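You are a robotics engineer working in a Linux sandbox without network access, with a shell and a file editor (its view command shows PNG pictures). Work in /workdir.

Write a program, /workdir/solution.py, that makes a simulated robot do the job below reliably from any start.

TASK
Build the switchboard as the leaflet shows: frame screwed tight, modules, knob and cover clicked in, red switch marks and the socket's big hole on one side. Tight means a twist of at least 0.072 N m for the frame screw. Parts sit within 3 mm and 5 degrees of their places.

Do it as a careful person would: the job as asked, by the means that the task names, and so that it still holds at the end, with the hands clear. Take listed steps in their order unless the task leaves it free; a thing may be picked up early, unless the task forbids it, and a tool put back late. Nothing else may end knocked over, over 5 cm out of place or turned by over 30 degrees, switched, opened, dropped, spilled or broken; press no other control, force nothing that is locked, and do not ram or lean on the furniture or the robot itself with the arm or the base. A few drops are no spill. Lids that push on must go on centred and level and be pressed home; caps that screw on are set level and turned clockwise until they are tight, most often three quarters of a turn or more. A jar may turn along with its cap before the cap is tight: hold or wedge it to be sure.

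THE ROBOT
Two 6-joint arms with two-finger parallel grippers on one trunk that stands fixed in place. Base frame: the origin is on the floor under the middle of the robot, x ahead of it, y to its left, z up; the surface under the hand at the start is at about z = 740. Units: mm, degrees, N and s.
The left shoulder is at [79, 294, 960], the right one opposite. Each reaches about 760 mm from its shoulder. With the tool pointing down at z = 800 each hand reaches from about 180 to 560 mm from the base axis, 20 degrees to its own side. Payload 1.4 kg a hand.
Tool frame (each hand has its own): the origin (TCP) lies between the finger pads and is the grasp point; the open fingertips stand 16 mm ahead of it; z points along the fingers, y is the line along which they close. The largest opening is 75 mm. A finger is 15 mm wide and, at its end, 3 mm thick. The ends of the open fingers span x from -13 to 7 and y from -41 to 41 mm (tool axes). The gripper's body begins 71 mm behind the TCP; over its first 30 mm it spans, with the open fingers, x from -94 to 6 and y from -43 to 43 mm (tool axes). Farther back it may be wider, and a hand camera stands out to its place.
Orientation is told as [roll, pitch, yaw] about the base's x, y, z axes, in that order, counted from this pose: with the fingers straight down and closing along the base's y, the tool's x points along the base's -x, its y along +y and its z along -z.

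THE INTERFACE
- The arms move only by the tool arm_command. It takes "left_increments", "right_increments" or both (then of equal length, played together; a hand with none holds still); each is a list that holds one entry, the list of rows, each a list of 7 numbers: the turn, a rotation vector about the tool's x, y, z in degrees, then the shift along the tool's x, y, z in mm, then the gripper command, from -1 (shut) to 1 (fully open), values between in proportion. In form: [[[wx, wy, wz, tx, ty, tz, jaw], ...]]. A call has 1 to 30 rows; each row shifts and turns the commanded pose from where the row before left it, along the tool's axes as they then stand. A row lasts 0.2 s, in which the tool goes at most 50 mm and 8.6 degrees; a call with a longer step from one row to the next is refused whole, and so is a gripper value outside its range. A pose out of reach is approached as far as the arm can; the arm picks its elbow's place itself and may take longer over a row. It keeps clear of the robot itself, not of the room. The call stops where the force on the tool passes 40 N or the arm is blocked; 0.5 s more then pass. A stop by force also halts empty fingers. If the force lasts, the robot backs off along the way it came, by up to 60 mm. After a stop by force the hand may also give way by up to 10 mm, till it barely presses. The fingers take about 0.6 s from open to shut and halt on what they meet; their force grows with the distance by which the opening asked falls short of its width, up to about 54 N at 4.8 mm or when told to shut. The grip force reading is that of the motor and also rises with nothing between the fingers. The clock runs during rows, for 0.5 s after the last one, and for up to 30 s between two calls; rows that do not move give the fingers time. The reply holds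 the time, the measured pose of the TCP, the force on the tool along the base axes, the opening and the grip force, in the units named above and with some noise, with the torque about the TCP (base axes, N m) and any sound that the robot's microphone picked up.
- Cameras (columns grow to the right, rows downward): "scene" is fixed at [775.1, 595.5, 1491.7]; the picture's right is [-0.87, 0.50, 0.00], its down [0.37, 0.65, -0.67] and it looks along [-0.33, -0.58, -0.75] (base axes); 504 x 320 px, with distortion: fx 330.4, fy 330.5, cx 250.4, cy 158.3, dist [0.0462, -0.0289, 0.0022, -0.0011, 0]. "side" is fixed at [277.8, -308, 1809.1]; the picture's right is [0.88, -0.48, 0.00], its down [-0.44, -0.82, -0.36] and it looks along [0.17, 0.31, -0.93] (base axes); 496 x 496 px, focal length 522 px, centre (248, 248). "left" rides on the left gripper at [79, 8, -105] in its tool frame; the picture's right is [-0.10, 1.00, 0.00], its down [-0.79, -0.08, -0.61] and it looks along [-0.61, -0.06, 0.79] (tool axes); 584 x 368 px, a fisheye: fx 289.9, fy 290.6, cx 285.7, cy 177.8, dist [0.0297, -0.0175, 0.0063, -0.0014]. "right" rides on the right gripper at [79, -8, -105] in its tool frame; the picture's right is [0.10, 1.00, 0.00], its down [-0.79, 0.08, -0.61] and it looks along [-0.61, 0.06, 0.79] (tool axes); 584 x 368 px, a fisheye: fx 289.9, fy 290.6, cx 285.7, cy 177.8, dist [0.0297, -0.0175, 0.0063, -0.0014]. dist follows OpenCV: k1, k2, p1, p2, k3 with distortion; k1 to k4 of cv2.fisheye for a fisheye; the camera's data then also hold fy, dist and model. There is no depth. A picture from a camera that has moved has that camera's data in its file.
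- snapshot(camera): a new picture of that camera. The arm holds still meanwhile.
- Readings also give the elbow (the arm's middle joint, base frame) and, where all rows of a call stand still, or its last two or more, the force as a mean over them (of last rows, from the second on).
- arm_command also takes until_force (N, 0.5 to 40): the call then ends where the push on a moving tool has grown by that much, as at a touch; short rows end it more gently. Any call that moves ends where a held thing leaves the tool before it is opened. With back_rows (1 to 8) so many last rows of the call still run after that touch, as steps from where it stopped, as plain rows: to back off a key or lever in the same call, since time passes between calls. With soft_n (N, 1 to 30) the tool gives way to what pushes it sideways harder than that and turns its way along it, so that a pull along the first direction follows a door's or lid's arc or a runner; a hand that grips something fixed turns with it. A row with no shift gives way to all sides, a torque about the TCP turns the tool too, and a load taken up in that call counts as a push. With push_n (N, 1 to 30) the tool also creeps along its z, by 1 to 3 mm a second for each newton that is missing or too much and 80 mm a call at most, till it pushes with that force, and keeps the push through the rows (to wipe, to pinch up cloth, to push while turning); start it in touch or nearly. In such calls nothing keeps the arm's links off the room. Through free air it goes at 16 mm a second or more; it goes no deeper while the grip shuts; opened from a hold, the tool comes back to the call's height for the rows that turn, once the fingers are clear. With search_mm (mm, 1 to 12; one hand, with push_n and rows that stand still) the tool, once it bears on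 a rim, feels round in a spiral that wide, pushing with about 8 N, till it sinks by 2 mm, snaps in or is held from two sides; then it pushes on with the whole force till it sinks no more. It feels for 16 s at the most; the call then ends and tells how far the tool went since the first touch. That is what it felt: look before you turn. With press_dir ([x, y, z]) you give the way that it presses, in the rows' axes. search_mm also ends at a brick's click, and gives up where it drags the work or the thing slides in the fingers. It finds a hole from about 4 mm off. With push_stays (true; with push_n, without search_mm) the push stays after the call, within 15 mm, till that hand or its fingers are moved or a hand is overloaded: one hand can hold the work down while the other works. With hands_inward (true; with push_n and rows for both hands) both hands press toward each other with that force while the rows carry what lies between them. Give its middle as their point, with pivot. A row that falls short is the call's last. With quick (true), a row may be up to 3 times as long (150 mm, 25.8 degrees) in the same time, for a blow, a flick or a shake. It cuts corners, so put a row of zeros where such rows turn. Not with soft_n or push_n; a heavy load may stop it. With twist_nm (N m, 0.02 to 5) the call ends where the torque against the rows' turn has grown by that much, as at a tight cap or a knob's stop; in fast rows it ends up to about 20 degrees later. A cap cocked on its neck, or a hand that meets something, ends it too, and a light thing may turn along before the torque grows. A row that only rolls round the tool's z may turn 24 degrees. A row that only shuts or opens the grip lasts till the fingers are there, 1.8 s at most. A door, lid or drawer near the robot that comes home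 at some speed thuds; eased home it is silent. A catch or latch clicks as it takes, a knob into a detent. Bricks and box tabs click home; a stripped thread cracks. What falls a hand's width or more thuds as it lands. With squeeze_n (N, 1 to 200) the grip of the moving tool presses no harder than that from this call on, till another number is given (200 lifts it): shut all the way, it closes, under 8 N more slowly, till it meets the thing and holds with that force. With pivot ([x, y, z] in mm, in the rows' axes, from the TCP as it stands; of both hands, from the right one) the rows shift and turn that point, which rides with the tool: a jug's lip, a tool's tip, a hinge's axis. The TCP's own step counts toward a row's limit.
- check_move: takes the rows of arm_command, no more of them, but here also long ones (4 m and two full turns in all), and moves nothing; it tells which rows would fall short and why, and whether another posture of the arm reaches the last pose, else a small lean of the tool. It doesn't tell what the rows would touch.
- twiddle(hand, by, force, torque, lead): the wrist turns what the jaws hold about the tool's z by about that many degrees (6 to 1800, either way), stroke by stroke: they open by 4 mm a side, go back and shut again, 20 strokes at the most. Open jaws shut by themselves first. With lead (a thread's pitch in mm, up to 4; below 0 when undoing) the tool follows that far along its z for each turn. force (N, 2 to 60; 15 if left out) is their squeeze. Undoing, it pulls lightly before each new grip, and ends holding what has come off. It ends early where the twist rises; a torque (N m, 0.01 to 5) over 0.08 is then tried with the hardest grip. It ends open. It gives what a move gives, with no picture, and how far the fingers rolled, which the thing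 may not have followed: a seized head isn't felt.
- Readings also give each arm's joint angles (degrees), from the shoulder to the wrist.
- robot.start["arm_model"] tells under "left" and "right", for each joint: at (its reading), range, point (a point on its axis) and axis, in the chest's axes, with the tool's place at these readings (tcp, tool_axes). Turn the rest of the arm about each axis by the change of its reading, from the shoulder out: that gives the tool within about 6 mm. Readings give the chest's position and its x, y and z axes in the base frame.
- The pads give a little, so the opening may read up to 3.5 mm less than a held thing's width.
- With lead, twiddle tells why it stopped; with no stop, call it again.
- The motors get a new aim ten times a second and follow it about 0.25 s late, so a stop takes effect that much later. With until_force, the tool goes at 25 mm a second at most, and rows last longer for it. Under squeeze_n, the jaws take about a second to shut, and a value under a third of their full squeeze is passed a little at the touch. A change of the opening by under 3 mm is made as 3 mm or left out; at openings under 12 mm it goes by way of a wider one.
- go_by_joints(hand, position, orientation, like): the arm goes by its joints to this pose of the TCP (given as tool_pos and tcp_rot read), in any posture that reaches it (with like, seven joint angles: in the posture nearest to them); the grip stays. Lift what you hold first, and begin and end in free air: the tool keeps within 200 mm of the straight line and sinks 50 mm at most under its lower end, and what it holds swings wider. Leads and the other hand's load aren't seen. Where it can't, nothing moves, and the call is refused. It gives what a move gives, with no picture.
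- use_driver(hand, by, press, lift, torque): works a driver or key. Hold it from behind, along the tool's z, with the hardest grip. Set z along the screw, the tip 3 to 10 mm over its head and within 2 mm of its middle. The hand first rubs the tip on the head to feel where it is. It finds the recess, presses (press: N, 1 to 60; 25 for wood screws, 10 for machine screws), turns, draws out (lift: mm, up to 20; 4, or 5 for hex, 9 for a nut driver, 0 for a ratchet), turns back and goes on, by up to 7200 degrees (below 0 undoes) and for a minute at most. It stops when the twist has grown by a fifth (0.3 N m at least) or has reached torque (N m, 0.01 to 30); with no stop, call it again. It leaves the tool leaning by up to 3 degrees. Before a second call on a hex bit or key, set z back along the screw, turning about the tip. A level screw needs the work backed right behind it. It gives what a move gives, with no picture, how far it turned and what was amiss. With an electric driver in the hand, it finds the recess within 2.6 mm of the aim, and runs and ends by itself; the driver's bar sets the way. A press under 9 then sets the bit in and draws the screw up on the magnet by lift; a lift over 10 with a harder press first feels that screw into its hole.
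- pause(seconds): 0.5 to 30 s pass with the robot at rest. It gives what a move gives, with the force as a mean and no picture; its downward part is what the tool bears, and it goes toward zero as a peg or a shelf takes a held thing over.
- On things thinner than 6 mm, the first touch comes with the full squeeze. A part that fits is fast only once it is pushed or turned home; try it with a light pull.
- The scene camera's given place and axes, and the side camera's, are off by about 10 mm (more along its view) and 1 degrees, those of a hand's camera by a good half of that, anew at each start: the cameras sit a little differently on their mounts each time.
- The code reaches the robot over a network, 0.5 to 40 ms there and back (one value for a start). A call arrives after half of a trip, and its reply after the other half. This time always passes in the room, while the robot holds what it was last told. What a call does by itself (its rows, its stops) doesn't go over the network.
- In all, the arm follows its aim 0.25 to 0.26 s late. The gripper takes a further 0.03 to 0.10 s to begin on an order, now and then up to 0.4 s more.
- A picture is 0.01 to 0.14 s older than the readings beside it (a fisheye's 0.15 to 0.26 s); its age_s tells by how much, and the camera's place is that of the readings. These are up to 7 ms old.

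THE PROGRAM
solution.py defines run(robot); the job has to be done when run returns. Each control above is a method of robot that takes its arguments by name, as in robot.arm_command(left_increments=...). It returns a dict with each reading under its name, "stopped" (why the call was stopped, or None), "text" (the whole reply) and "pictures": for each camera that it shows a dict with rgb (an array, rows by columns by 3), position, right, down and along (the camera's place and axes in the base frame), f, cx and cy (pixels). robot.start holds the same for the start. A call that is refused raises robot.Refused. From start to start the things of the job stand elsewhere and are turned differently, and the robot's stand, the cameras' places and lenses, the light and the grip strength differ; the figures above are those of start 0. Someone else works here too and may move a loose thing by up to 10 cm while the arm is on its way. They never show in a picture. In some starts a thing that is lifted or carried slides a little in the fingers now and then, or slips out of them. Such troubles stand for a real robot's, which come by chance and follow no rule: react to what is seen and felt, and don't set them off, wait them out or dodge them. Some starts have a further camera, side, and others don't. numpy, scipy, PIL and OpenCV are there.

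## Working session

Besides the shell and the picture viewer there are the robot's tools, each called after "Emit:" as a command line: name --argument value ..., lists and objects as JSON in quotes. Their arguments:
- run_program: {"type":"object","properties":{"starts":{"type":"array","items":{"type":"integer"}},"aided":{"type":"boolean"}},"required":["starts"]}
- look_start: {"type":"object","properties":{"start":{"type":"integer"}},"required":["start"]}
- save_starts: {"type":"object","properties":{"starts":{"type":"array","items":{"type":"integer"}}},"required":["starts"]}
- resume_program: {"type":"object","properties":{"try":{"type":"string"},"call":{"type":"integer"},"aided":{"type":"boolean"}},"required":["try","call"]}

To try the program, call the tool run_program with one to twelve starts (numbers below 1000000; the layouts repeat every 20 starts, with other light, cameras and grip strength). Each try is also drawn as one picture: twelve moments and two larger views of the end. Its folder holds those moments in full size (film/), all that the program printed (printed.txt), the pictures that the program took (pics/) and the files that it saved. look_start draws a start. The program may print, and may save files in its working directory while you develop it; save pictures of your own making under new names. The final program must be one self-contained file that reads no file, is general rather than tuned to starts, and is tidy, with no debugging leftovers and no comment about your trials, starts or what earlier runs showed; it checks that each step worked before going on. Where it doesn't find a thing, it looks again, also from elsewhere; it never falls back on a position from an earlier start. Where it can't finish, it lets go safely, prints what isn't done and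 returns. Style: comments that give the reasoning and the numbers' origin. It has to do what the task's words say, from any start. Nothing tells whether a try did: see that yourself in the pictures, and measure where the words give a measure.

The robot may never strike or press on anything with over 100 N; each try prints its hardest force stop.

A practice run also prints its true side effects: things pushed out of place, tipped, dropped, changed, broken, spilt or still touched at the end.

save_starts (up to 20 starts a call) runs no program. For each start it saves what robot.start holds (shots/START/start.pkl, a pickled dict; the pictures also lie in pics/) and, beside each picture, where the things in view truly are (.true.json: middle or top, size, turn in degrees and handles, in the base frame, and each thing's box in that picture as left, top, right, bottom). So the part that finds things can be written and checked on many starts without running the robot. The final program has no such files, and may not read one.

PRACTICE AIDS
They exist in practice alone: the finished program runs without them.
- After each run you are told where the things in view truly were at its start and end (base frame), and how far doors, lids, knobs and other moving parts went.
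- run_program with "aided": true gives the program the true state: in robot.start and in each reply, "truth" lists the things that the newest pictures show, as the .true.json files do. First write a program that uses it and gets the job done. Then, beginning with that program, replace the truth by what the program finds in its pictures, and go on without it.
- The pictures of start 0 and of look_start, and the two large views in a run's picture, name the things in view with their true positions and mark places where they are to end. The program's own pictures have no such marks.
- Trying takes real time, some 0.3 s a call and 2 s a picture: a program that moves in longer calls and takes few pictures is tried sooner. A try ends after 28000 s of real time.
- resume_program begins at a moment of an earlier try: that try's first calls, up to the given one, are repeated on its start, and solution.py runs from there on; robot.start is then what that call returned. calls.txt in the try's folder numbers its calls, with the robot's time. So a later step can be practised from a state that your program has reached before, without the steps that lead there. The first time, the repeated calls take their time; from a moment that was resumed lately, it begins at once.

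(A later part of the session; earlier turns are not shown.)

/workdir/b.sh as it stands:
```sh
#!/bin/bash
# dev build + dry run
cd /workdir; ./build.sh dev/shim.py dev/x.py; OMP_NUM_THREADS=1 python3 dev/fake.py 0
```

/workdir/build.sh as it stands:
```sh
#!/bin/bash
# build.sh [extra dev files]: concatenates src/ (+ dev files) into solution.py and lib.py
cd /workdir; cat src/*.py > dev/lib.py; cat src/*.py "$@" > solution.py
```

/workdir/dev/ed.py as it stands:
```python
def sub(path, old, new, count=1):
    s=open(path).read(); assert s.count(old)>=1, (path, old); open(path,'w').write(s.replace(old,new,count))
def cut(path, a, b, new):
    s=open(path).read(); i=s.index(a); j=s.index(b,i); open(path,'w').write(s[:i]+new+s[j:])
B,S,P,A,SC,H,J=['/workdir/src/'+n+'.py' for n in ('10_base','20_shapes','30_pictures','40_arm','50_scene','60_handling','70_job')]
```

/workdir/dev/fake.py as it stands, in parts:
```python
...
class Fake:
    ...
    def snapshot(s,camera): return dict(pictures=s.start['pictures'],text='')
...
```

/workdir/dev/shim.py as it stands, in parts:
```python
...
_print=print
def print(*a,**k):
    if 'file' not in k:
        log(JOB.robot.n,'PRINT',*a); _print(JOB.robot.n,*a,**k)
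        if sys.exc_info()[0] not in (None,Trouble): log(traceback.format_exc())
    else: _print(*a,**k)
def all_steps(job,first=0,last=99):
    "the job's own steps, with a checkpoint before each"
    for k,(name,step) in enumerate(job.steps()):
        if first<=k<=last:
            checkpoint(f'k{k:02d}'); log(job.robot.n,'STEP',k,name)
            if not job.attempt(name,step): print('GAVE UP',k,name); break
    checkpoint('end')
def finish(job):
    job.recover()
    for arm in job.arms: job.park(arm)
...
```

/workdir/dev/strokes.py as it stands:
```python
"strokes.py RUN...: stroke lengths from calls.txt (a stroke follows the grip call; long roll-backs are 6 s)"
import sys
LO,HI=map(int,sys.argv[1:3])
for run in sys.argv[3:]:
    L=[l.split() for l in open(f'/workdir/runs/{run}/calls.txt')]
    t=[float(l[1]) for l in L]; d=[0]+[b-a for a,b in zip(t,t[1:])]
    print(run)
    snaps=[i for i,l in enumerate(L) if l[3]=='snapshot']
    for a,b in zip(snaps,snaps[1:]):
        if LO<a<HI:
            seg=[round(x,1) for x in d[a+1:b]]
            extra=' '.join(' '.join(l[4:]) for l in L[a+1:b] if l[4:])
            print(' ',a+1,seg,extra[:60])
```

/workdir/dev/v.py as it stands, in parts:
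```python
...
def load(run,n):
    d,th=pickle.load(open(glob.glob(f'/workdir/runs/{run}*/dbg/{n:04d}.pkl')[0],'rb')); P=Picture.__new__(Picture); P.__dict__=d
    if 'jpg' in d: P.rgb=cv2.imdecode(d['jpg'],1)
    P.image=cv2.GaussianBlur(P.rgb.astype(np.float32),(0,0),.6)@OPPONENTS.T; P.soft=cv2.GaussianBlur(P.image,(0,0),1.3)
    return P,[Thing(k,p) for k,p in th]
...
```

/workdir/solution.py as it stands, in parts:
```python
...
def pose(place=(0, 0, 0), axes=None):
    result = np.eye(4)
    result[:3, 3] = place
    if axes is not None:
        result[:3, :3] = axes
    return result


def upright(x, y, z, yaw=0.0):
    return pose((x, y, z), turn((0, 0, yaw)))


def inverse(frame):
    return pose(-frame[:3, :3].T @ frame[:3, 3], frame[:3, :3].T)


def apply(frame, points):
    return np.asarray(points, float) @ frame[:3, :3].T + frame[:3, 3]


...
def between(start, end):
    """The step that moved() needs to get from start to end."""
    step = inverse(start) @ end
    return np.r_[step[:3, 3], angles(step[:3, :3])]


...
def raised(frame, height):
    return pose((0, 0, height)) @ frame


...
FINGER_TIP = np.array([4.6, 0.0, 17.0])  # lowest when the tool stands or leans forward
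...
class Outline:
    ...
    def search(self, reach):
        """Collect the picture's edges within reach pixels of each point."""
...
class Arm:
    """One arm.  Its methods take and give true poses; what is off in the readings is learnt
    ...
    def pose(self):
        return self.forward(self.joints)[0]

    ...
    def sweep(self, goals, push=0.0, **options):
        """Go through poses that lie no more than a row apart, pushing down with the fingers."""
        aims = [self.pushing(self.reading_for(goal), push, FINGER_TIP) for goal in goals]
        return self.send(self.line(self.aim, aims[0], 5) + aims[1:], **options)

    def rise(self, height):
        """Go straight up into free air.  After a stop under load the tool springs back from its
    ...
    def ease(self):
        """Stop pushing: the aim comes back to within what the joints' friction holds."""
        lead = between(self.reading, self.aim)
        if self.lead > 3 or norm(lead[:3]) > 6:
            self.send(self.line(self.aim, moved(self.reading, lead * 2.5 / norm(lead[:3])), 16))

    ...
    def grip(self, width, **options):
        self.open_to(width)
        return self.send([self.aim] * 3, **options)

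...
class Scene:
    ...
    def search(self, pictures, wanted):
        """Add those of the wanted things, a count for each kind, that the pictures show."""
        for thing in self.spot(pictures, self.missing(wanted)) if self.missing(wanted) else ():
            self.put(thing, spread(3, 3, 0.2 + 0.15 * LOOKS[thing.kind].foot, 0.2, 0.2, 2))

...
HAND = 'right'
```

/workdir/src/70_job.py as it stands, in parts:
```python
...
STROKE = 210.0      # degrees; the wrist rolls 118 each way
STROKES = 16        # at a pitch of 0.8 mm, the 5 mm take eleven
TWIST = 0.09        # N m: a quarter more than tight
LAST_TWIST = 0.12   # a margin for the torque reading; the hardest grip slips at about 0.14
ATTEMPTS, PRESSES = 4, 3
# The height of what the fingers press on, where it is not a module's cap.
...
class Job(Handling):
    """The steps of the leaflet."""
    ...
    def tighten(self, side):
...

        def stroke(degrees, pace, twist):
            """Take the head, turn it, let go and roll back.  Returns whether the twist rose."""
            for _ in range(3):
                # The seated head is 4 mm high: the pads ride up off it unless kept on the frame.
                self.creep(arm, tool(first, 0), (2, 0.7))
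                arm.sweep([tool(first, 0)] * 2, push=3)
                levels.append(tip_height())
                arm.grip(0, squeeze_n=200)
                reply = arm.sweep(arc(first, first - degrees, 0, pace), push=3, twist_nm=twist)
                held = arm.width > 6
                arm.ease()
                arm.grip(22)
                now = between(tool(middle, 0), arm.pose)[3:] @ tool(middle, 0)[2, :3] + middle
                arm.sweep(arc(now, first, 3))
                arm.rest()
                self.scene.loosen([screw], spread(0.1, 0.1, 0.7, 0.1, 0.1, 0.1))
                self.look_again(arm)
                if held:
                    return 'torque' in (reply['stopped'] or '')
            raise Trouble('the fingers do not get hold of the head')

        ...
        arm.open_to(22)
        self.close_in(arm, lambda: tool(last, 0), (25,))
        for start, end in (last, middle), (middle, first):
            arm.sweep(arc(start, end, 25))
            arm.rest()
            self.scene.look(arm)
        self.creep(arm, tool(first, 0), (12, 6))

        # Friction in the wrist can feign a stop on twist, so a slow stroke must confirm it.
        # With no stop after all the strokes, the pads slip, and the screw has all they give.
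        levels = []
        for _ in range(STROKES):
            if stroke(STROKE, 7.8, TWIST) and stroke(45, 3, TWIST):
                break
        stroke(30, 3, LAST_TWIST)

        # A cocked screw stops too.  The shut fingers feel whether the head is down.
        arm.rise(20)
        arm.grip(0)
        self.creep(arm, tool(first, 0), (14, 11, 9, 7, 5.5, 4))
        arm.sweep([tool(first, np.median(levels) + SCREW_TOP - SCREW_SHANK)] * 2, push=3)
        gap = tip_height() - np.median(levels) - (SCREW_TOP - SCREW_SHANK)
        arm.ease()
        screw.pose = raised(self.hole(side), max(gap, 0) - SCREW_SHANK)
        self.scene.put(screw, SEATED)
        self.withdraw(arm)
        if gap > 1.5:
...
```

```bash
cd /workdir; python3 dev/strokes.py 415 425 046_start110; cat > dev/probe.py <<'E'

def run(robot):
    import pickle
    base = pickle.load(open('/workdir/shots/10/start.pkl', 'rb'))
    robot.start = {**base, **{k: v for k, v in robot.start.items() if k != 'pictures'}}
    arm = Arm(robot, HAND); arm.jaw = -1.0
    def yaw(r):
        tr = r.get('truth') or []
        tr = tr.get('things', tr) if isinstance(tr, dict) else tr
        c = [t for t in tr if t['name'] == 'frame screw' and (t['centre'][1] < 0) == (HAND == 'right')]
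        return c[0]['yaw'] if c else np.nan
    tool = arm.pose; at = pose(apply(tool, FINGER_TIP + [-1.5, 0, 0]))
    def rolled(a, z=0): return raised(at @ upright(0, 0, 0, a) @ inverse(at) @ tool, z)
    rows = []
    for k in range(8):
        for a in range(-3, -61, -3):
            arm.sweep([rolled(a)] * 5, push=3, squeeze_n=200); r = arm.reply
            y = yaw(robot.snapshot(camera=HAND)) if k >= 3 or a % 30 == 0 else np.nan
            rows.append((k, a, between(tool, arm.pose)[3:] @ tool[2, :3], r[HAND + '_wrist_torque'][2], y, arm.width, r[HAND + '_finger_force']))
            if 'heard' in r['text']: print('HEARD', k, a, re.search('heard:.*', r['text'])[0])
        arm.ease(); arm.grip(22)
        arm.sweep([rolled(a, 3) for a in range(-60, 1, 6)])
        arm.sweep([tool] * 3, push=3); arm.grip(0, squeeze_n=200)
    np.save('rows.npy', np.array(rows))
    arm.ease(); arm.grip(22); arm.rise(30)
E
./build.sh dev/probe.py; echo "HAND = 'right'" >> solution.py
```

```text
046_start110
  421 [1.0, 0.7, 1.4, 1.3, 10.6, 0.7, 1.3, 6.5, 0.7] 
```

Emit:
resume_program --try "046_start110" --call 425 --aided true

```text
start 110: the program ran to its end; ended at 1073 s after 310 calls; force stops 0; side effects: none; picture: runs/050_start110/film.png
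truly, at the start (base frame, mm): module frame middle [575.0, -75.0, 763.0], turned -90.0 degrees; fuse module middle [460.0, 145.0, 765.0], turned -90.0 degrees; indicator module middle [460.0, 265.0, 765.0], turned -90.0 degrees; switch module middle [550.0, 145.0, 765.0], turned -90.0 degrees; switch module middle [550.0, 205.0, 765.0], turned -90.0 degrees; switch module middle [550.0, 265.0, 765.0], turned -90.0 degrees; switch module middle [640.0, 205.0, 765.0], turned -90.0 degrees; bell module middle [460.0, 205.0, 765.0], turned -90.0 degrees; dimmer module middle [460.0, -310.0, 768.0], turned -90.0 degrees; socket module middle [460.0, -395.0, 763.0], turned -90.0 degrees; dimmer knob middle [545.0, -310.0, 756.0], turned -90.0 degrees; cover plate middle [680.0, -75.0, 763.0], turned -90.0 degrees; switchboard case middle [470.0, -75.0, 768.0], turned -90.0 degrees; switchboard board middle [570.0, -75.0, 749.0], turned -90.0 degrees; yellow t-shirt middle [549.0, 492.0, 772.0], its own corners (two of the hem, then the upper outer ends) [[545.0, 571.0, 741.0], [553.0, 499.0, 741.0], [451.0, 443.0, 741.0], [626.0, 547.0, 741.0]], the middle of its top edge [526.0, 408.0, 745.0], 20% lying open
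truly, at the end (base frame, mm): module frame middle [470.0, -76.0, 787.0], turned -90.0 degrees; frame screw middle [471.0, 72.0, 785.0], turned -66.0 degrees; frame screw middle [471.0, -224.0, 785.0], turned -119.0 degrees; fuse module middle [460.0, 145.0, 765.0], turned -90.0 degrees; indicator module middle [460.0, 265.0, 765.0], turned -90.0 degrees; switch module middle [550.0, 145.0, 765.0], turned -90.0 degrees; switch module middle [550.0, 205.0, 765.0], turned -90.0 degrees; switch module middle [550.0, 265.0, 765.0], turned -90.0 degrees; switch module middle [640.0, 205.0, 765.0], turned -90.0 degrees; bell module middle [460.0, 205.0, 765.0], turned -90.0 degrees; dimmer module middle [460.0, -310.0, 768.0], turned -90.0 degrees; socket module middle [460.0, -395.0, 763.0], turned -90.0 degrees; dimmer knob middle [545.0, -310.0, 756.0], turned -90.0 degrees; cover plate middle [680.0, -75.0, 763.0], turned -90.0 degrees; switchboard case middle [471.0, -76.0, 768.0], turned -90.0 degrees; switchboard board middle [570.0, -75.0, 749.0], turned -90.0 degrees
```

```bash
cd /workdir && ./build.sh; python3 - <<'E'
import numpy as np,glob
f=sorted(glob.glob('/workdir/runs/05*_start110/rows.npy'))[-1]; R=np.load(f)
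for k in range(8):
    r=R[R[:,0]==k]; print(k,'mean Tz %.3f sd %.3f'%(r[2:,3].mean(),r[2:,3].std()),'w',r[-1,5],'F',r[-1,6],'yaw',r[9,4],r[-1,4])
    if k>=3: print('    ',' '.join(f'{y:.0f}:{t*100:.0f}' for y,t in r[:,[4,3]]))
E
```

```text
0 mean Tz 0.064 sd 0.019 w 7.7 F 54.9 yaw 168.0 138.0
1 mean Tz 0.061 sd 0.026 w 7.6 F 55.1 yaw 109.0 80.0
2 mean Tz 0.054 sd 0.023 w 7.4 F 54.5 yaw 50.0 30.0
3 mean Tz 0.062 sd 0.029 w 7.8 F 55.3 yaw 1.0 -28.0
     28:1 25:3 22:9 19:5 16:5 13:2 10:7 7:5 4:2 1:7 -2:7 -5:3 -8:5 -11:6 -13:9 -16:11 -19:9 -22:4 -25:12 -28:3
4 mean Tz 0.083 sd 0.032 w 7.6 F 54.8 yaw -56.0 -84.0
     -29:2 -32:3 -35:6 -38:6 -41:6 -45:6 -47:3 -50:9 -53:5 -56:5 -59:5 -62:9 -65:10 -68:8 -71:11 -73:11 -76:15 -79:11 -81:13 -84:11
5 mean Tz 0.109 sd 0.026 w 7.1 F 54.6 yaw -102.0 -110.0
     -86:3 -88:9 -91:9 -93:8 -93:9 -95:10 -96:11 -98:11 -100:13 -102:10 -104:14 -106:13 -107:12 -108:12 -108:12 -109:6 -109:14 -110:14 -110:13 -110:5
6 mean Tz 0.126 sd 0.024 w 7.7 F 55.1 yaw -114.0 -119.0
     -110:11 -110:9 -111:14 -111:7 -112:12 -113:11 -113:12 -113:13 -114:14 -114:10 -114:14 -115:11 -115:17 -115:14 -116:10 -117:10 -117:13 -118:15 -119:14 -119:16
7 mean Tz 0.038 sd 0.017 w 0.0 F 42.3 yaw -119.0 -119.0
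     -119:3 -119:3 -119:1 -119:3 -119:3 -119:5 -119:0 -119:5 -119:3 -119:2 -119:4 -119:3 -119:3 -119:5 -119:4 -119:6 -119:5 -119:6 -119:7 -119:3
```

```bash
cd /workdir; cat > dev/probe.py <<'E'

def run(robot):
    import pickle
    base = pickle.load(open('/workdir/shots/10/start.pkl', 'rb'))
    robot.start = {**base, **{k: v for k, v in robot.start.items() if k != 'pictures'}}
    arm = Arm(robot, HAND); arm.jaw = -1.0
    def screw():
        tr = robot.snapshot(camera=HAND).get('truth') or []
        tr = tr.get('things', tr) if isinstance(tr, dict) else tr
        c = [t for t in tr if t['name'] == 'frame screw' and (t['centre'][1] < 0) == (HAND == 'right')]
        return c[0] if c else dict(yaw=np.nan, centre=first)
    tool = arm.pose; at = pose(apply(tool, FINGER_TIP + [-1.5, 0, 0]))
    s = screw(); first = np.array(s['centre']); print(s); shift = np.zeros(3)
    def rolled(a, z=0): return pose(shift + [0, 0, z]) @ at @ upright(0, 0, 0, a) @ inverse(at) @ tool
    def stroke(deg, pace, **o):
        r = arm.sweep([rolled(-a) for a in np.arange(pace, deg + .1, pace)], push=3, **o)
        got = between(tool, arm.pose)[3:] @ tool[2, :3]; w = arm.width
        heard = re.search('heard:.*', r['text'])
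        arm.ease(); arm.grip(22); s = screw(); shift[:2] = (s['centre'] - first)[:2]
        arm.sweep([rolled(a, 3) for a in np.linspace(got, 0, 9)])
        arm.sweep([rolled(0)] * 3, push=3); arm.grip(0, squeeze_n=200)
        return f"{'!' if r['stopped'] else ''}{-got:.0f}>{s['yaw']:.0f}" + ('' if w > 6 else '(off)') + (heard[0] if heard else '')
    print('free', [stroke(58, 6) for _ in range(4)])
    for T in 0.03, 0.045, 0.06, 0.072, 0.09, 0.105, 0.12:
        out = []
        for _ in range(2):
            out.append(stroke(28, 1, twist_nm=T))
            if '!' in out[-1]: break
        print(T, out)
    print('slip', ' '.join(stroke(45, 3) for _ in range(14)))
    arm.ease(); arm.grip(22); arm.rise(30)
E
./build.sh dev/probe.py; echo "HAND = 'right'" >> solution.py
```

```text
(no output)
```

Emit:
resume_program --try "046_start110" --call 425 --aided true

```text
start 110: the program ran to its end; ended at 1072 s after 186 calls; force stops 0; side effects: none; picture: runs/051_start110/film.png
truly, at the start (base frame, mm): module frame middle [575.0, -75.0, 763.0], turned -90.0 degrees; fuse module middle [460.0, 145.0, 765.0], turned -90.0 degrees; indicator module middle [460.0, 265.0, 765.0], turned -90.0 degrees; switch module middle [550.0, 145.0, 765.0], turned -90.0 degrees; switch module middle [550.0, 205.0, 765.0], turned -90.0 degrees; switch module middle [550.0, 265.0, 765.0], turned -90.0 degrees; switch module middle [640.0, 205.0, 765.0], turned -90.0 degrees; bell module middle [460.0, 205.0, 765.0], turned -90.0 degrees; dimmer module middle [460.0, -310.0, 768.0], turned -90.0 degrees; socket module middle [460.0, -395.0, 763.0], turned -90.0 degrees; dimmer knob middle [545.0, -310.0, 756.0], turned -90.0 degrees; cover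 plate middle [680.0, -75.0, 763.0], turned -90.0 degrees; switchboard case middle [470.0, -75.0, 768.0], turned -90.0 degrees; switchboard board middle [570.0, -75.0, 749.0], turned -90.0 degrees; yellow t-shirt middle [549.0, 492.0, 772.0], its own corners (two of the hem, then the upper outer ends) [[545.0, 571.0, 741.0], [553.0, 499.0, 741.0], [451.0, 443.0, 741.0], [626.0, 547.0, 741.0]], the middle of its top edge [526.0, 408.0, 745.0], 20% lying open
truly, at the end (base frame, mm): module frame middle [469.0, -76.0, 787.0], turned -90.0 degrees; frame screw middle [470.0, 72.0, 785.0], turned -89.0 degrees; frame screw middle [469.0, -224.0, 785.0], turned -133.0 degrees; fuse module middle [460.0, 145.0, 765.0], turned -90.0 degrees; indicator module middle [460.0, 265.0, 765.0], turned -90.0 degrees; switch module middle [550.0, 145.0, 765.0], turned -90.0 degrees; switch module middle [550.0, 205.0, 765.0], turned -90.0 degrees; switch module middle [550.0, 265.0, 765.0], turned -90.0 degrees; switch module middle [640.0, 205.0, 765.0], turned -90.0 degrees; bell module middle [460.0, 205.0, 765.0], turned -90.0 degrees; dimmer module middle [460.0, -310.0, 768.0], turned -90.0 degrees; socket module middle [460.0, -395.0, 763.0], turned -90.0 degrees; dimmer knob middle [545.0, -310.0, 756.0], turned -90.0 degrees; cover plate middle [680.0, -75.0, 763.0], turned -90.0 degrees; switchboard case middle [469.0, -76.0, 768.0], turned -90.0 degrees; switchboard board middle [570.0, -75.0, 749.0], turned -90.0 degrees
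{'name': 'frame screw', 'centre': [469.0, -222.0, 786.0], 'size': [9.0, 9.0, 22.0], 'yaw': -163.0, 'tilt': 0, 'foot_top_z': [775.0, 797.0]}
free ['53>144', '53>91', '53>39', '53>-13']
0.03 ['28>-41', '27>-67']
0.045 ['!5>-72']
0.06 ['!8>-79']
0.072 ['!3>-79(off)']
0.09 ['27>-78(off)', '!5>-81']
0.105 ['!10>-85']
0.12 ['!8>-85(off)']
slip !28>-87(off) 44>-108 43>-111 43>-113 44>-116 44>-118 44>-120 44>-123 44>-125 44>-127 44>-129 44>-131 !29>-131(off) 43>-133
```

```bash
cd /workdir && ./build.sh
```

```text
(no output)
```

```bash
cd /workdir; ls runs/036_start43/pics | head -4; ls runs/050_start110/pics runs/051_start110/pics | head -5; for r in 036_start40 036_start41 036_start43 036_start44 034_start16 034_start19; do echo -n "$r L: "; awk '/^[0-9]/{n=$1} /STEP/{printf "|S%s ", $3} /moved screw/{s=$0; sub(/.*true \[/,"",s); split(s,v,/[], ]+/); if (v[2]+0>0 && s ~ /z \[774/) printf "%s:%s ", n, v[5]}' runs/$r/log.txt | sed -E 's/(\|S[0-9]+ )+(\|S[0-9]+ )/\2/g'; echo; done; python3 dev/strokes.py 270 305 046_start110 | tr -d ','
```

```text
000_left.json
000_left.png
000_right.json
000_right.png
runs/050_start110/pics:
484_right.json
484_right.png
495_right.json
495_right.png
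036_start40 L: |S4 307:-27.0 |S7 631:-105.0 |S10 814:-105.0 |S16 
036_start41 L: |S4 330:-113.0 339:-121.0 |S5 378:-121.0 387:-121.0 513:-121.0 |S6 552:-121.0 |S7 656:-121.0 |S16 
036_start43 L: |S4 329:-22.0 338:-108.0 |S5 545:-107.0 |S6 552:-107.0 |S16 
036_start44 L: |S4 310:-24.0 328:-86.0 |S6 515:-103.0 |S8 644:-103.0 |S16 
034_start16 L: |S4 280:-84.0 289:-94.0 298:-94.0 325:-99.0 334:-101.0 343:-102.0 379:-102.0 |S5 422:-103.0 432:-103.0 |S6 537:-102.0 |S7 658:-102.0 |S8 664:-102.0 |S16 
034_start19 L: |S6 503:-101.0 540:-101.0 |S16 1242:-101.0 1262:-101.0 
046_start110
  275 [1.0 0.8 1.5 1.3 4.4 2.3 2.6 0.7] 
  284 [1.0 0.7 1.5 1.4 2.0 1.3 1.0 0.7] 
  293 [1.0 0.7 1.5 1.4 3.9 1.8 1.4 0.7] 
  302 [1.7 0.7 1.3 1.1 0.9 0.8 0.7 0.7 0.8 1.3 0.7 1.3 0.7] 
```

```bash
cd /workdir && python3 - <<'E'
exec(open('/workdir/dev/ed.py').read())
sub(J,"""LAST_TWIST = 0.12   # a margin for the torque reading; the hardest grip slips at about 0.14
""","""FIRM_STROKES = 3    # against slipping pads: the first gains some 20 degrees, the others a few
""")
sub(J,"def stroke(degrees, pace, twist):","def stroke(degrees, pace, **stop):")
sub(J,"push=3, twist_nm=twist)","push=3, **stop)")
cut(J,"        # Friction in the wrist can feign","        # A cocked screw stops too.","""        # Friction in the wrist can feign a stop on twist, so a slow stroke must confirm it.
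        levels = []
        for _ in range(STROKES):
            if stroke(STROKE, 7.8, twist_nm=TWIST) and stroke(45, 3, twist_nm=TWIST):
                break
        # The twist is read from the motors, and may be off by half.  So the pads serve as a
        # clutch: they slip at about 0.14 N m, which is twice tight and does not strip the thread.
        for _ in range(FIRM_STROKES):
            stroke(45, 3)

""")
E
cat > dev/x.py <<'E'

RESUME=None
def screws(job,label):
    tr=job.robot.truth; tr=tr.get('things',tr) if isinstance(tr,dict) else tr or []
    return [(round(t['centre'][1]),t['yaw'],t['foot_top_z'][0]) for t in tr if t['name']=='frame screw']
def steps(job):
    all_steps(job,0,3)
    _sweep=Arm.sweep; seen=[]
    _la=Job.look_again
    def la(self,arm):
        p=_la(self,arm); s=[x for x in screws(self,'') if (x[0]>0)==(arm.name=='left')]
        seen.append(f'{s[0][1]:.0f}' if s else '?'); return p
    Job.look_again=la
    for k in 4,5:
        del seen[:]; _print('before',screws(job,''))
        all_steps(job,k,k); _print('step',k,' '.join(seen))
    all_steps(job,6,6); _print('after fuse',screws(job,''))
    finish(job)
E
./b.sh | tail -4; awk 'length>100{print FILENAME":"FNR": "length}' src/*.py; sed -n '/def tighten/,/push fits/p' src/70_job.py | sed -n '22,62p'
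```

```text
press left [-12. -12. -89.] [ 31.  50.  66.  56.  77. -58.]
after fuse []
575 real 12 s
fake ok
        def tip_height():
            return apply(inverse(self.hole(side)) @ arm.pose, FINGER_TIP)[2]

        def stroke(degrees, pace, **stop):
            """Take the head, turn it, let go and roll back.  Returns whether the twist rose."""
            for _ in range(3):
                # The seated head is 4 mm high: the pads ride up off it unless kept on the frame.
                self.creep(arm, tool(first, 0), (2, 0.7))
                arm.sweep([tool(first, 0)] * 2, push=3)
                levels.append(tip_height())
                arm.grip(0, squeeze_n=200)
                reply = arm.sweep(arc(first, first - degrees, 0, pace), push=3, **stop)
                held = arm.width > 6
                arm.ease()
                arm.grip(22)
                now = between(tool(middle, 0), arm.pose)[3:] @ tool(middle, 0)[2, :3] + middle
                arm.sweep(arc(now, first, 3))
                arm.rest()
                self.scene.loosen([screw], spread(0.1, 0.1, 0.7, 0.1, 0.1, 0.1))
                self.look_again(arm)
                if held:
                    return 'torque' in (reply['stopped'] or '')
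            raise Trouble('the fingers do not get hold of the head')

        # Looks from three sides tell how the tool swerves as the wrist rolls.
        arm.open_to(22)
        self.close_in(arm, lambda: tool(last, 0), (25,))
        for start, end in (last, middle), (middle, first):
            arm.sweep(arc(start, end, 25))
            arm.rest()
            self.scene.look(arm)
        self.creep(arm, tool(first, 0), (12, 6))

        # Friction in the wrist can feign a stop on twist, so a slow stroke must confirm it.
        levels = []
        for _ in range(STROKES):
            if stroke(STROKE, 7.8, twist_nm=TWIST) and stroke(45, 3, twist_nm=TWIST):
                break
        # The twist is read from the motors, and may be off by half.  So the pads serve as a
        # clutch: they slip at about 0.14 N m, which is twice tight and does not strip the thread.
        for _ in range(FIRM_STROKES):
```

Emit:
run_program --starts '[110,111]' --aided true

```text
start 110: the program ran to its end; ended at 984 s after 606 calls; force stops 0; side effects: none; picture: runs/052_start110/film.png
truly, at the start (base frame, mm): module frame middle [575.0, -75.0, 763.0], turned -90.0 degrees; fuse module middle [460.0, 145.0, 765.0], turned -90.0 degrees; indicator module middle [460.0, 265.0, 765.0], turned -90.0 degrees; switch module middle [550.0, 145.0, 765.0], turned -90.0 degrees; switch module middle [550.0, 205.0, 765.0], turned -90.0 degrees; switch module middle [550.0, 265.0, 765.0], turned -90.0 degrees; switch module middle [640.0, 205.0, 765.0], turned -90.0 degrees; bell module middle [460.0, 205.0, 765.0], turned -90.0 degrees; dimmer module middle [460.0, -310.0, 768.0], turned -90.0 degrees; socket module middle [460.0, -395.0, 763.0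], turned -90.0 degrees; dimmer knob middle [545.0, -310.0, 756.0], turned -90.0 degrees; cover plate middle [680.0, -75.0, 763.0], turned -90.0 degrees; switchboard case middle [470.0, -75.0, 768.0], turned -90.0 degrees; switchboard board middle [570.0, -75.0, 749.0], turned -90.0 degrees; yellow t-shirt middle [549.0, 492.0, 772.0], its own corners (two of the hem, then the upper outer ends) [[545.0, 571.0, 741.0], [553.0, 499.0, 741.0], [451.0, 443.0, 741.0], [626.0, 547.0, 741.0]], the middle of its top edge [526.0, 408.0, 745.0], 20% lying open
truly, at the end (base frame, mm): module frame middle [470.0, -75.0, 787.0], turned -90.0 degrees; frame screw middle [470.0, 73.0, 785.0], turned -147.0 degrees; fuse module middle [471.0, 50.0, 789.0], turned -90.0 degrees; indicator module middle [460.0, 265.0, 765.0], turned -90.0 degrees; switch module middle [550.0, 145.0, 765.0], turned -90.0 degrees; switch module middle [550.0, 205.0, 765.0], turned -90.0 degrees; switch module middle [550.0, 265.0, 765.0], turned -90.0 degrees; switch module middle [640.0, 205.0, 765.0], turned -90.0 degrees; bell module middle [460.0, 205.0, 765.0], turned -90.0 degrees; dimmer module middle [460.0, -310.0, 768.0], turned -90.0 degrees; socket module middle [460.0, -395.0, 763.0], turned -90.0 degrees; dimmer knob middle [545.0, -310.0, 756.0], turned -90.0 degrees; cover plate middle [680.0, -75.0, 763.0], turned -90.0 degrees; switchboard case middle [470.0, -75.0, 768.0], turned -90.0 degrees; cross screwdriver middle [620.0, -410.0, 763.0], turned 180.0 degrees; yellow t-shirt middle [549.0, 492.0, 772.0], its own corners (two of the hem, then the upper outer ends) [[545.0, 571.0, 741.0], [553.0, 499.0, 741.0], [451.0, 443.0, 741.0], [626.0, 547.0, 741.0]], the middle of its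 top edge [526.0, 408.0, 745.0], 20% lying open
before [(73, -89.0, 779.0), (-224, -89.0, 780.0)]
step 4 64 -141 10 161 -49 102 -107 42 -167 -17 -130 -132 -142 -145 -148 -148
before [(74, -148.0, 774.0), (-222, -170.0, 779.0)]
step 5 -18 134 -74 77 -132 19 168 -41 110 -100 -101 -101 -113 -116 -118 -118
after fuse [(73, -147.0, 774.0), (-223, -118.0, 774.0)]
606 real 2094 s

start 111: the program ran to its end; ended at 966 s after 592 calls; force stops 0; side effects: none; picture: runs/052_start111/film.png
truly, at the start (base frame, mm): module frame middle [575.0, -75.0, 763.0], turned -90.0 degrees; fuse module middle [460.0, 145.0, 765.0], turned -90.0 degrees; indicator module middle [460.0, 265.0, 765.0], turned -90.0 degrees; switch module middle [550.0, 145.0, 765.0], turned -90.0 degrees; switch module middle [550.0, 205.0, 765.0], turned -90.0 degrees; switch module middle [550.0, 265.0, 765.0], turned -90.0 degrees; switch module middle [640.0, 205.0, 765.0], turned -90.0 degrees; bell module middle [460.0, 205.0, 765.0], turned -90.0 degrees; dimmer module middle [460.0, -310.0, 768.0], turned -90.0 degrees; socket module middle [460.0, -395.0, 763.0], turned -90.0 degrees; dimmer knob middle [545.0, -310.0, 756.0], turned -90.0 degrees; cover plate middle [680.0, -75.0, 763.0], turned -90.0 degrees; switchboard case middle [470.0, -75.0, 768.0], turned -90.0 degrees; yellow t-shirt middle [549.0, 492.0, 772.0], its own corners (two of the hem, then the upper outer ends) [[545.0, 571.0, 741.0], [553.0, 499.0, 741.0], [451.0, 443.0, 741.0], [626.0, 547.0, 741.0]], the middle of its top edge [526.0, 408.0, 745.0], 20% lying open; switchboard board middle [570.0, -75.0, 749.0], turned -90.0 degrees
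truly, at the end (base frame, mm): module frame middle [470.0, -74.0, 787.0], turned -90.0 degrees; frame screw middle [471.0, 74.0, 785.0], turned -154.0 degrees; fuse module middle [471.0, 51.0, 789.0], turned -90.0 degrees; indicator module middle [460.0, 265.0, 765.0], turned -90.0 degrees; switch module middle [550.0, 145.0, 765.0], turned -90.0 degrees; switch module middle [550.0, 205.0, 765.0], turned -90.0 degrees; switch module middle [550.0, 265.0, 765.0], turned -90.0 degrees; switch module middle [640.0, 205.0, 765.0], turned -90.0 degrees; bell module middle [460.0, 205.0, 765.0], turned -90.0 degrees; dimmer module middle [460.0, -310.0, 768.0], turned -90.0 degrees; socket module middle [460.0, -395.0, 763.0], turned -90.0 degrees; dimmer knob middle [545.0, -310.0, 756.0], turned -90.0 degrees; cover plate middle [680.0, -75.0, 763.0], turned -90.0 degrees; yellow t-shirt middle [549.0, 492.0, 772.0], its own corners (two of the hem, then the upper outer ends) [[545.0, 571.0, 741.0], [553.0, 499.0, 741.0], [451.0, 443.0, 741.0], [626.0, 547.0, 741.0]], the middle of its top edge [526.0, 408.0, 745.0], 20% lying open; switchboard case middle [470.0, -74.0, 768.0], turned -90.0 degrees; cross screwdriver middle [620.0, -410.0, 763.0], turned -180.0 degrees
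before [(73, -91.0, 779.0), (-223, -92.0, 779.0)]
step 4 62 -148 4 155 -55 96 -113 36 -173 -23 -103 -103 -126 -134 -155 -155
before [(74, -155.0, 774.0), (-222, -92.0, 779.0)]
step 5 61 -148 6 157 -52 101 -109 42 -166 -17 -99 -101 -115 -118 -121 -121
after fuse [(74, -154.0, 774.0), (-222, -121.0, 774.0)]
592 real 2110 s
```

```bash
cd /workdir && ls runs | tail -8 && grep -il crack runs/052*/* 2>/dev/null; grep -i -h "heard\|crack" runs/052*/log.txt | sort | uniq -c | head -30; cat build.sh
```

```text
046_start118
047_start110
048_start110
049_start110
050_start110
051_start110
052_start110
052_start111
      1 582    TEXT heard: snap
      1 596    TEXT heard: snap
#!/bin/bash
# build.sh [extra dev files]: concatenates src/ (+ dev files) into solution.py and lib.py
cd /workdir; cat src/*.py > dev/lib.py; cat src/*.py "$@" > solution.py
```

```bash
cd /workdir && ./build.sh && cp solution.py old/solution_053.py && rm -rf old/src_053 && cp -r src old/src_053 && python3 -m py_compile solution.py && wc solution.py && diff old/solution_037.py solution.py
```

```text
 1957 11673 95181 solution.py
1607c1607
< LAST_TWIST = 0.12   # a margin for the torque reading; the hardest grip slips at about 0.14
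---
> FIRM_STROKES = 3    # against slipping pads: the first gains some 20 degrees, the others a few
1742c1742
<         def stroke(degrees, pace, twist):
---
>         def stroke(degrees, pace, **stop):
1750c1750
<                 reply = arm.sweep(arc(first, first - degrees, 0, pace), push=3, twist_nm=twist)
---
>                 reply = arm.sweep(arc(first, first - degrees, 0, pace), push=3, **stop)
1773d1772
<         # With no stop after all the strokes, the pads slip, and the screw has all they give.
1776c1775
<             if stroke(STROKE, 7.8, TWIST) and stroke(45, 3, TWIST):
---
>             if stroke(STROKE, 7.8, twist_nm=TWIST) and stroke(45, 3, twist_nm=TWIST):
1778c1777,1780
<         stroke(30, 3, LAST_TWIST)
---
>         # The twist is read from the motors, and may be off by half.  So the pads serve as a
>         # clutch: they slip at about 0.14 N m, which is twice tight and does not strip the thread.
>         for _ in range(FIRM_STROKES):
>             stroke(45, 3)
```

Emit:
run_program --starts '[200,201,202,203]'

```text
start 200: the program ran to its end; ended at 1824 s after 1344 calls; force stops 0; side effects: none; picture: runs/053_start200/film.png
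truly, at the start (base frame, mm): module frame middle [575.0, -75.0, 763.0], turned -90.0 degrees; fuse module middle [460.0, 145.0, 765.0], turned -90.0 degrees; indicator module middle [460.0, 265.0, 765.0], turned -90.0 degrees; switch module middle [550.0, 145.0, 765.0], turned -90.0 degrees; switch module middle [550.0, 205.0, 765.0], turned -90.0 degrees; switch module middle [550.0, 265.0, 765.0], turned -90.0 degrees; switch module middle [640.0, 205.0, 765.0], turned -90.0 degrees; bell module middle [460.0, 205.0, 765.0], turned -90.0 degrees; dimmer module middle [460.0, -310.0, 768.0], turned -90.0 degrees; socket module middle [460.0, -395.0, 763.0], turned -90.0 degrees; dimmer knob middle [545.0, -310.0, 756.0], turned -90.0 degrees; cover plate middle [680.0, -75.0, 763.0], turned -90.0 degrees; yellow t-shirt middle [549.0, 492.0, 772.0], its own corners (two of the hem, then the upper outer ends) [[545.0, 571.0, 741.0], [553.0, 499.0, 741.0], [451.0, 443.0, 741.0], [626.0, 547.0, 741.0]], the middle of its top edge [526.0, 408.0, 745.0], 20% lying open; cross screwdriver middle [620.0, -410.0, 763.0], turned -180.0 degrees
truly, at the end (base frame, mm): module frame middle [471.0, -76.0, 787.0], turned -90.0 degrees; frame screw middle [470.0, -223.0, 785.0], turned -122.0 degrees; fuse module middle [471.0, 49.0, 789.0], turned -90.0 degrees; indicator module middle [471.0, 24.0, 789.0], turned -90.0 degrees; switch module middle [471.0, -1.0, 789.0], turned -90.0 degrees; switch module middle [471.0, -26.0, 789.0], turned -90.0 degrees; switch module middle [471.0, -76.0, 790.0], turned -90.0 degrees; switch module middle [471.0, -51.0, 790.0], turned -90.0 degrees; bell module middle [471.0, -101.0, 789.0], turned -90.0 degrees; dimmer module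 middle [471.0, -138.0, 793.0], turned -90.0 degrees; socket module middle [471.0, -188.0, 788.0], turned -90.0 degrees; dimmer knob middle [471.0, -138.0, 811.0], turned -90.0 degrees; cover plate middle [471.0, -76.0, 798.0], turned -90.0 degrees; yellow t-shirt middle [549.0, 492.0, 772.0], its own corners (two of the hem, then the upper outer ends) [[545.0, 571.0, 741.0], [553.0, 499.0, 741.0], [451.0, 443.0, 741.0], [626.0, 547.0, 741.0]], the middle of its top edge [526.0, 408.0, 745.0], 20% lying open; switchboard case middle [470.0, -75.0, 768.0], turned -90.0 degrees; cross screwdriver middle [620.0, -410.0, 763.0], turned 180.0 degrees
The switchboard is built.

start 201: the program ran to its end; ended at 1785 s after 1340 calls; force stops 0; side effects: none; picture: runs/053_start201/film.png
truly, at the start (base frame, mm): module frame middle [575.0, -75.0, 763.0], turned -90.0 degrees; fuse module middle [460.0, 145.0, 765.0], turned -90.0 degrees; indicator module middle [460.0, 265.0, 765.0], turned -90.0 degrees; switch module middle [550.0, 145.0, 765.0], turned -90.0 degrees; switch module middle [550.0, 205.0, 765.0], turned -90.0 degrees; switch module middle [550.0, 265.0, 765.0], turned -90.0 degrees; switch module middle [640.0, 205.0, 765.0], turned -90.0 degrees; bell module middle [460.0, 205.0, 765.0], turned -90.0 degrees; dimmer module middle [460.0, -310.0, 768.0], turned -90.0 degrees; socket module middle [460.0, -395.0, 763.0], turned -90.0 degrees; dimmer knob middle [545.0, -310.0, 756.0], turned -90.0 degrees; cover plate middle [680.0, -75.0, 763.0], turned -90.0 degrees; yellow t-shirt middle [549.0, 492.0, 772.0], its own corners (two of the hem, then the upper outer ends) [[545.0, 571.0, 741.0], [553.0, 499.0, 741.0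], [451.0, 443.0, 741.0], [626.0, 547.0, 741.0]], the middle of its top edge [526.0, 408.0, 745.0], 20% lying open; cross screwdriver middle [620.0, -410.0, 763.0], turned -180.0 degrees
truly, at the end (base frame, mm): module frame middle [471.0, -74.0, 787.0], turned -90.0 degrees; frame screw middle [469.0, -222.0, 785.0], turned -121.0 degrees; fuse module middle [471.0, 51.0, 789.0], turned -90.0 degrees; indicator module middle [471.0, 26.0, 789.0], turned -90.0 degrees; switch module middle [472.0, 1.0, 790.0], turned -90.0 degrees; switch module middle [471.0, -24.0, 789.0], turned -90.0 degrees; switch module middle [471.0, -74.0, 789.0], turned -90.0 degrees; switch module middle [471.0, -49.0, 790.0], turned -90.0 degrees; bell module middle [471.0, -99.0, 789.0], turned -90.0 degrees; dimmer module middle [470.0, -136.0, 793.0], turned -90.0 degrees; socket module middle [470.0, -186.0, 788.0], turned -91.0 degrees; dimmer knob middle [470.0, -136.0, 811.0], turned -90.0 degrees; cover plate middle [471.0, -74.0, 798.0], turned -90.0 degrees; yellow t-shirt middle [549.0, 492.0, 772.0], its own corners (two of the hem, then the upper outer ends) [[545.0, 571.0, 741.0], [553.0, 499.0, 741.0], [451.0, 443.0, 741.0], [626.0, 547.0, 741.0]], the middle of its top edge [526.0, 408.0, 745.0], 20% lying open; switchboard case middle [470.0, -74.0, 768.0], turned -90.0 degrees; cross screwdriver middle [620.0, -410.0, 763.0], turned -180.0 degrees
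The switchboard is built.

start 202: the program ran to its end; ended at 1701 s after 1254 calls; force stops 0; side effects: none; picture: runs/053_start202/film.png
truly, at the start (base frame, mm): module frame middle [575.0, -75.0, 763.0], turned -90.0 degrees; frame screw middle [625.0, -305.0, 759.0], turned -90.0 degrees; fuse module middle [460.0, 145.0, 765.0], turned -90.0 degrees; indicator module middle [460.0, 265.0, 765.0], turned -90.0 degrees; switch module middle [550.0, 145.0, 765.0], turned -90.0 degrees; switch module middle [550.0, 205.0, 765.0], turned -90.0 degrees; switch module middle [550.0, 265.0, 765.0], turned -90.0 degrees; switch module middle [640.0, 205.0, 765.0], turned -90.0 degrees; bell module middle [460.0, 205.0, 765.0], turned -90.0 degrees; dimmer module middle [460.0, -310.0, 768.0], turned -90.0 degrees; socket module middle [460.0, -395.0, 763.0], turned -90.0 degrees; dimmer knob middle [545.0, -310.0, 756.0], turned -90.0 degrees; cover plate middle [680.0, -75.0, 763.0], turned -90.0 degrees; switchboard case middle [470.0, -75.0, 768.0], turned -90.0 degrees; switchboard board middle [570.0, -75.0, 749.0], turned -90.0 degrees; yellow t-shirt middle [549.0, 492.0, 772.0], its own corners (two of the hem, then the upper outer ends) [[545.0, 571.0, 741.0], [553.0, 499.0, 741.0], [451.0, 443.0, 741.0], [626.0, 547.0, 741.0]], the middle of its top edge [526.0, 408.0, 745.0], 20% lying open
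truly, at the end (base frame, mm): module frame middle [470.0, -74.0, 787.0], turned -90.0 degrees; frame screw middle [470.0, -222.0, 785.0], turned -120.0 degrees; fuse module middle [471.0, 51.0, 789.0], turned -90.0 degrees; indicator module middle [471.0, 26.0, 789.0], turned -90.0 degrees; switch module middle [471.0, 1.0, 789.0], turned -90.0 degrees; switch module middle [471.0, -24.0, 789.0], turned -90.0 degrees; switch module middle [470.0, -74.0, 789.0], turned -90.0 degrees; switch module middle [471.0, -49.0, 789.0], turned -90.0 degrees; bell module middle [470.0, -99.0, 789.0], turned -90.0 degrees; dimmer module middle [470.0, -136.0, 793.0], turned -90.0 degrees; socket module middle [470.0, -186.0, 788.0], turned -90.0 degrees; dimmer knob middle [470.0, -136.0, 811.0], turned -90.0 degrees; cover plate middle [470.0, -74.0, 798.0], turned -90.0 degrees; switchboard case middle [470.0, -74.0, 768.0], turned -90.0 degrees; yellow t-shirt middle [549.0, 492.0, 772.0], its own corners (two of the hem, then the upper outer ends) [[545.0, 571.0, 741.0], [553.0, 499.0, 741.0], [451.0, 443.0, 741.0], [626.0, 547.0, 741.0]], the middle of its top edge [526.0, 408.0, 745.0], 20% lying open; cross screwdriver middle [620.0, -410.0, 763.0], turned -180.0 degrees
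Trouble with fitting the socket in slot 9: the socket is no longer where it was
The switchboard is built.

start 203: the program ran to its end; ended at 936 s after 537 calls; force stops 0; side effects: none; picture: runs/053_start203/film.png
truly, at the start (base frame, mm): module frame middle [575.0, -75.0, 763.0], turned -90.0 degrees; frame screw middle [625.0, -305.0, 759.0], turned -90.0 degrees; frame screw middle [625.0, -345.0, 759.0], turned -90.0 degrees; fuse module middle [460.0, 145.0, 765.0], turned -90.0 degrees; indicator module middle [460.0, 265.0, 765.0], turned -90.0 degrees; switch module middle [550.0, 145.0, 765.0], turned -90.0 degrees; switch module middle [550.0, 205.0, 765.0], turned -90.0 degrees; switch module middle [550.0, 265.0, 765.0], turned -90.0 degrees; switch module middle [640.0, 205.0, 765.0], turned -90.0 degrees; bell module middle [460.0, 205.0, 765.0], turned -90.0 degrees; dimmer module middle [460.0, -310.0, 768.0], turned -90.0 degrees; socket module middle [460.0, -395.0, 763.0], turned -90.0 degrees; dimmer knob middle [545.0, -310.0, 756.0], turned -90.0 degrees; cover plate middle [680.0, -75.0, 763.0], turned -90.0 degrees; switchboard case middle [470.0, -75.0, 768.0], turned -90.0 degrees; yellow t-shirt middle [549.0, 492.0, 772.0], its own corners (two of the hem, then the upper outer ends) [[545.0, 571.0, 741.0], [553.0, 499.0, 741.0], [451.0, 443.0, 741.0], [626.0, 547.0, 741.0]], the middle of its top edge [526.0, 408.0, 745.0], 20% lying open
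truly, at the end (base frame, mm): module frame middle [469.0, -76.0, 787.0], turned -90.0 degrees; frame screw middle [471.0, 72.0, 785.0], turned -107.0 degrees; frame screw middle [414.0, -253.0, 751.0], turned 98.0 degrees; fuse module middle [460.0, 145.0, 765.0], turned -90.0 degrees; indicator module middle [460.0, 265.0, 765.0], turned -90.0 degrees; switch module middle [550.0, 145.0, 765.0], turned -90.0 degrees; switch module middle [550.0, 205.0, 765.0], turned -90.0 degrees; switch module middle [550.0, 265.0, 765.0], turned -90.0 degrees; switch module middle [640.0, 205.0, 765.0], turned -90.0 degrees; bell module middle [460.0, 205.0, 765.0], turned -90.0 degrees; dimmer module middle [460.0, -310.0, 768.0], turned -90.0 degrees; socket module middle [460.0, -395.0, 763.0], turned -90.0 degrees; dimmer knob middle [545.0, -310.0, 756.0], turned -90.0 degrees; cover plate middle [680.0, -75.0, 763.0], turned -90.0 degrees; yellow t-shirt middle [549.0, 492.0, 772.0], its own corners (two of the hem, then the upper outer ends) [[545.0, 571.0, 741.0], [553.0, 499.0, 741.0], [451.0, 443.0, 741.0], [626.0, 547.0, 741.0]], the middle of its top edge [526.0, 408.0, 745.0], 20% lying open; switchboard case middle [470.0, -76.0, 768.0], turned -90.0 degrees
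Trouble with tightening the right screw: the fingers do not get hold of the head
Trouble with tightening the right screw: the fingers do not get hold of the head
Trouble with tightening the right screw: the fingers do not get hold of the head
Trouble with tightening the right screw: the fingers do not get hold of the head
Not done: tightening the right screw; fitting the fuse in slot 1; fitting the indicator in slot 2; fitting the switch in slot 3; fitting the switch in slot 4; fitting the switch in slot 5; fitting the switch in slot 6; fitting the bell in slot 7; fitting the dimmer in slot 8; fitting the socket in slot 9; fitting the knob; fitting the cover.
```

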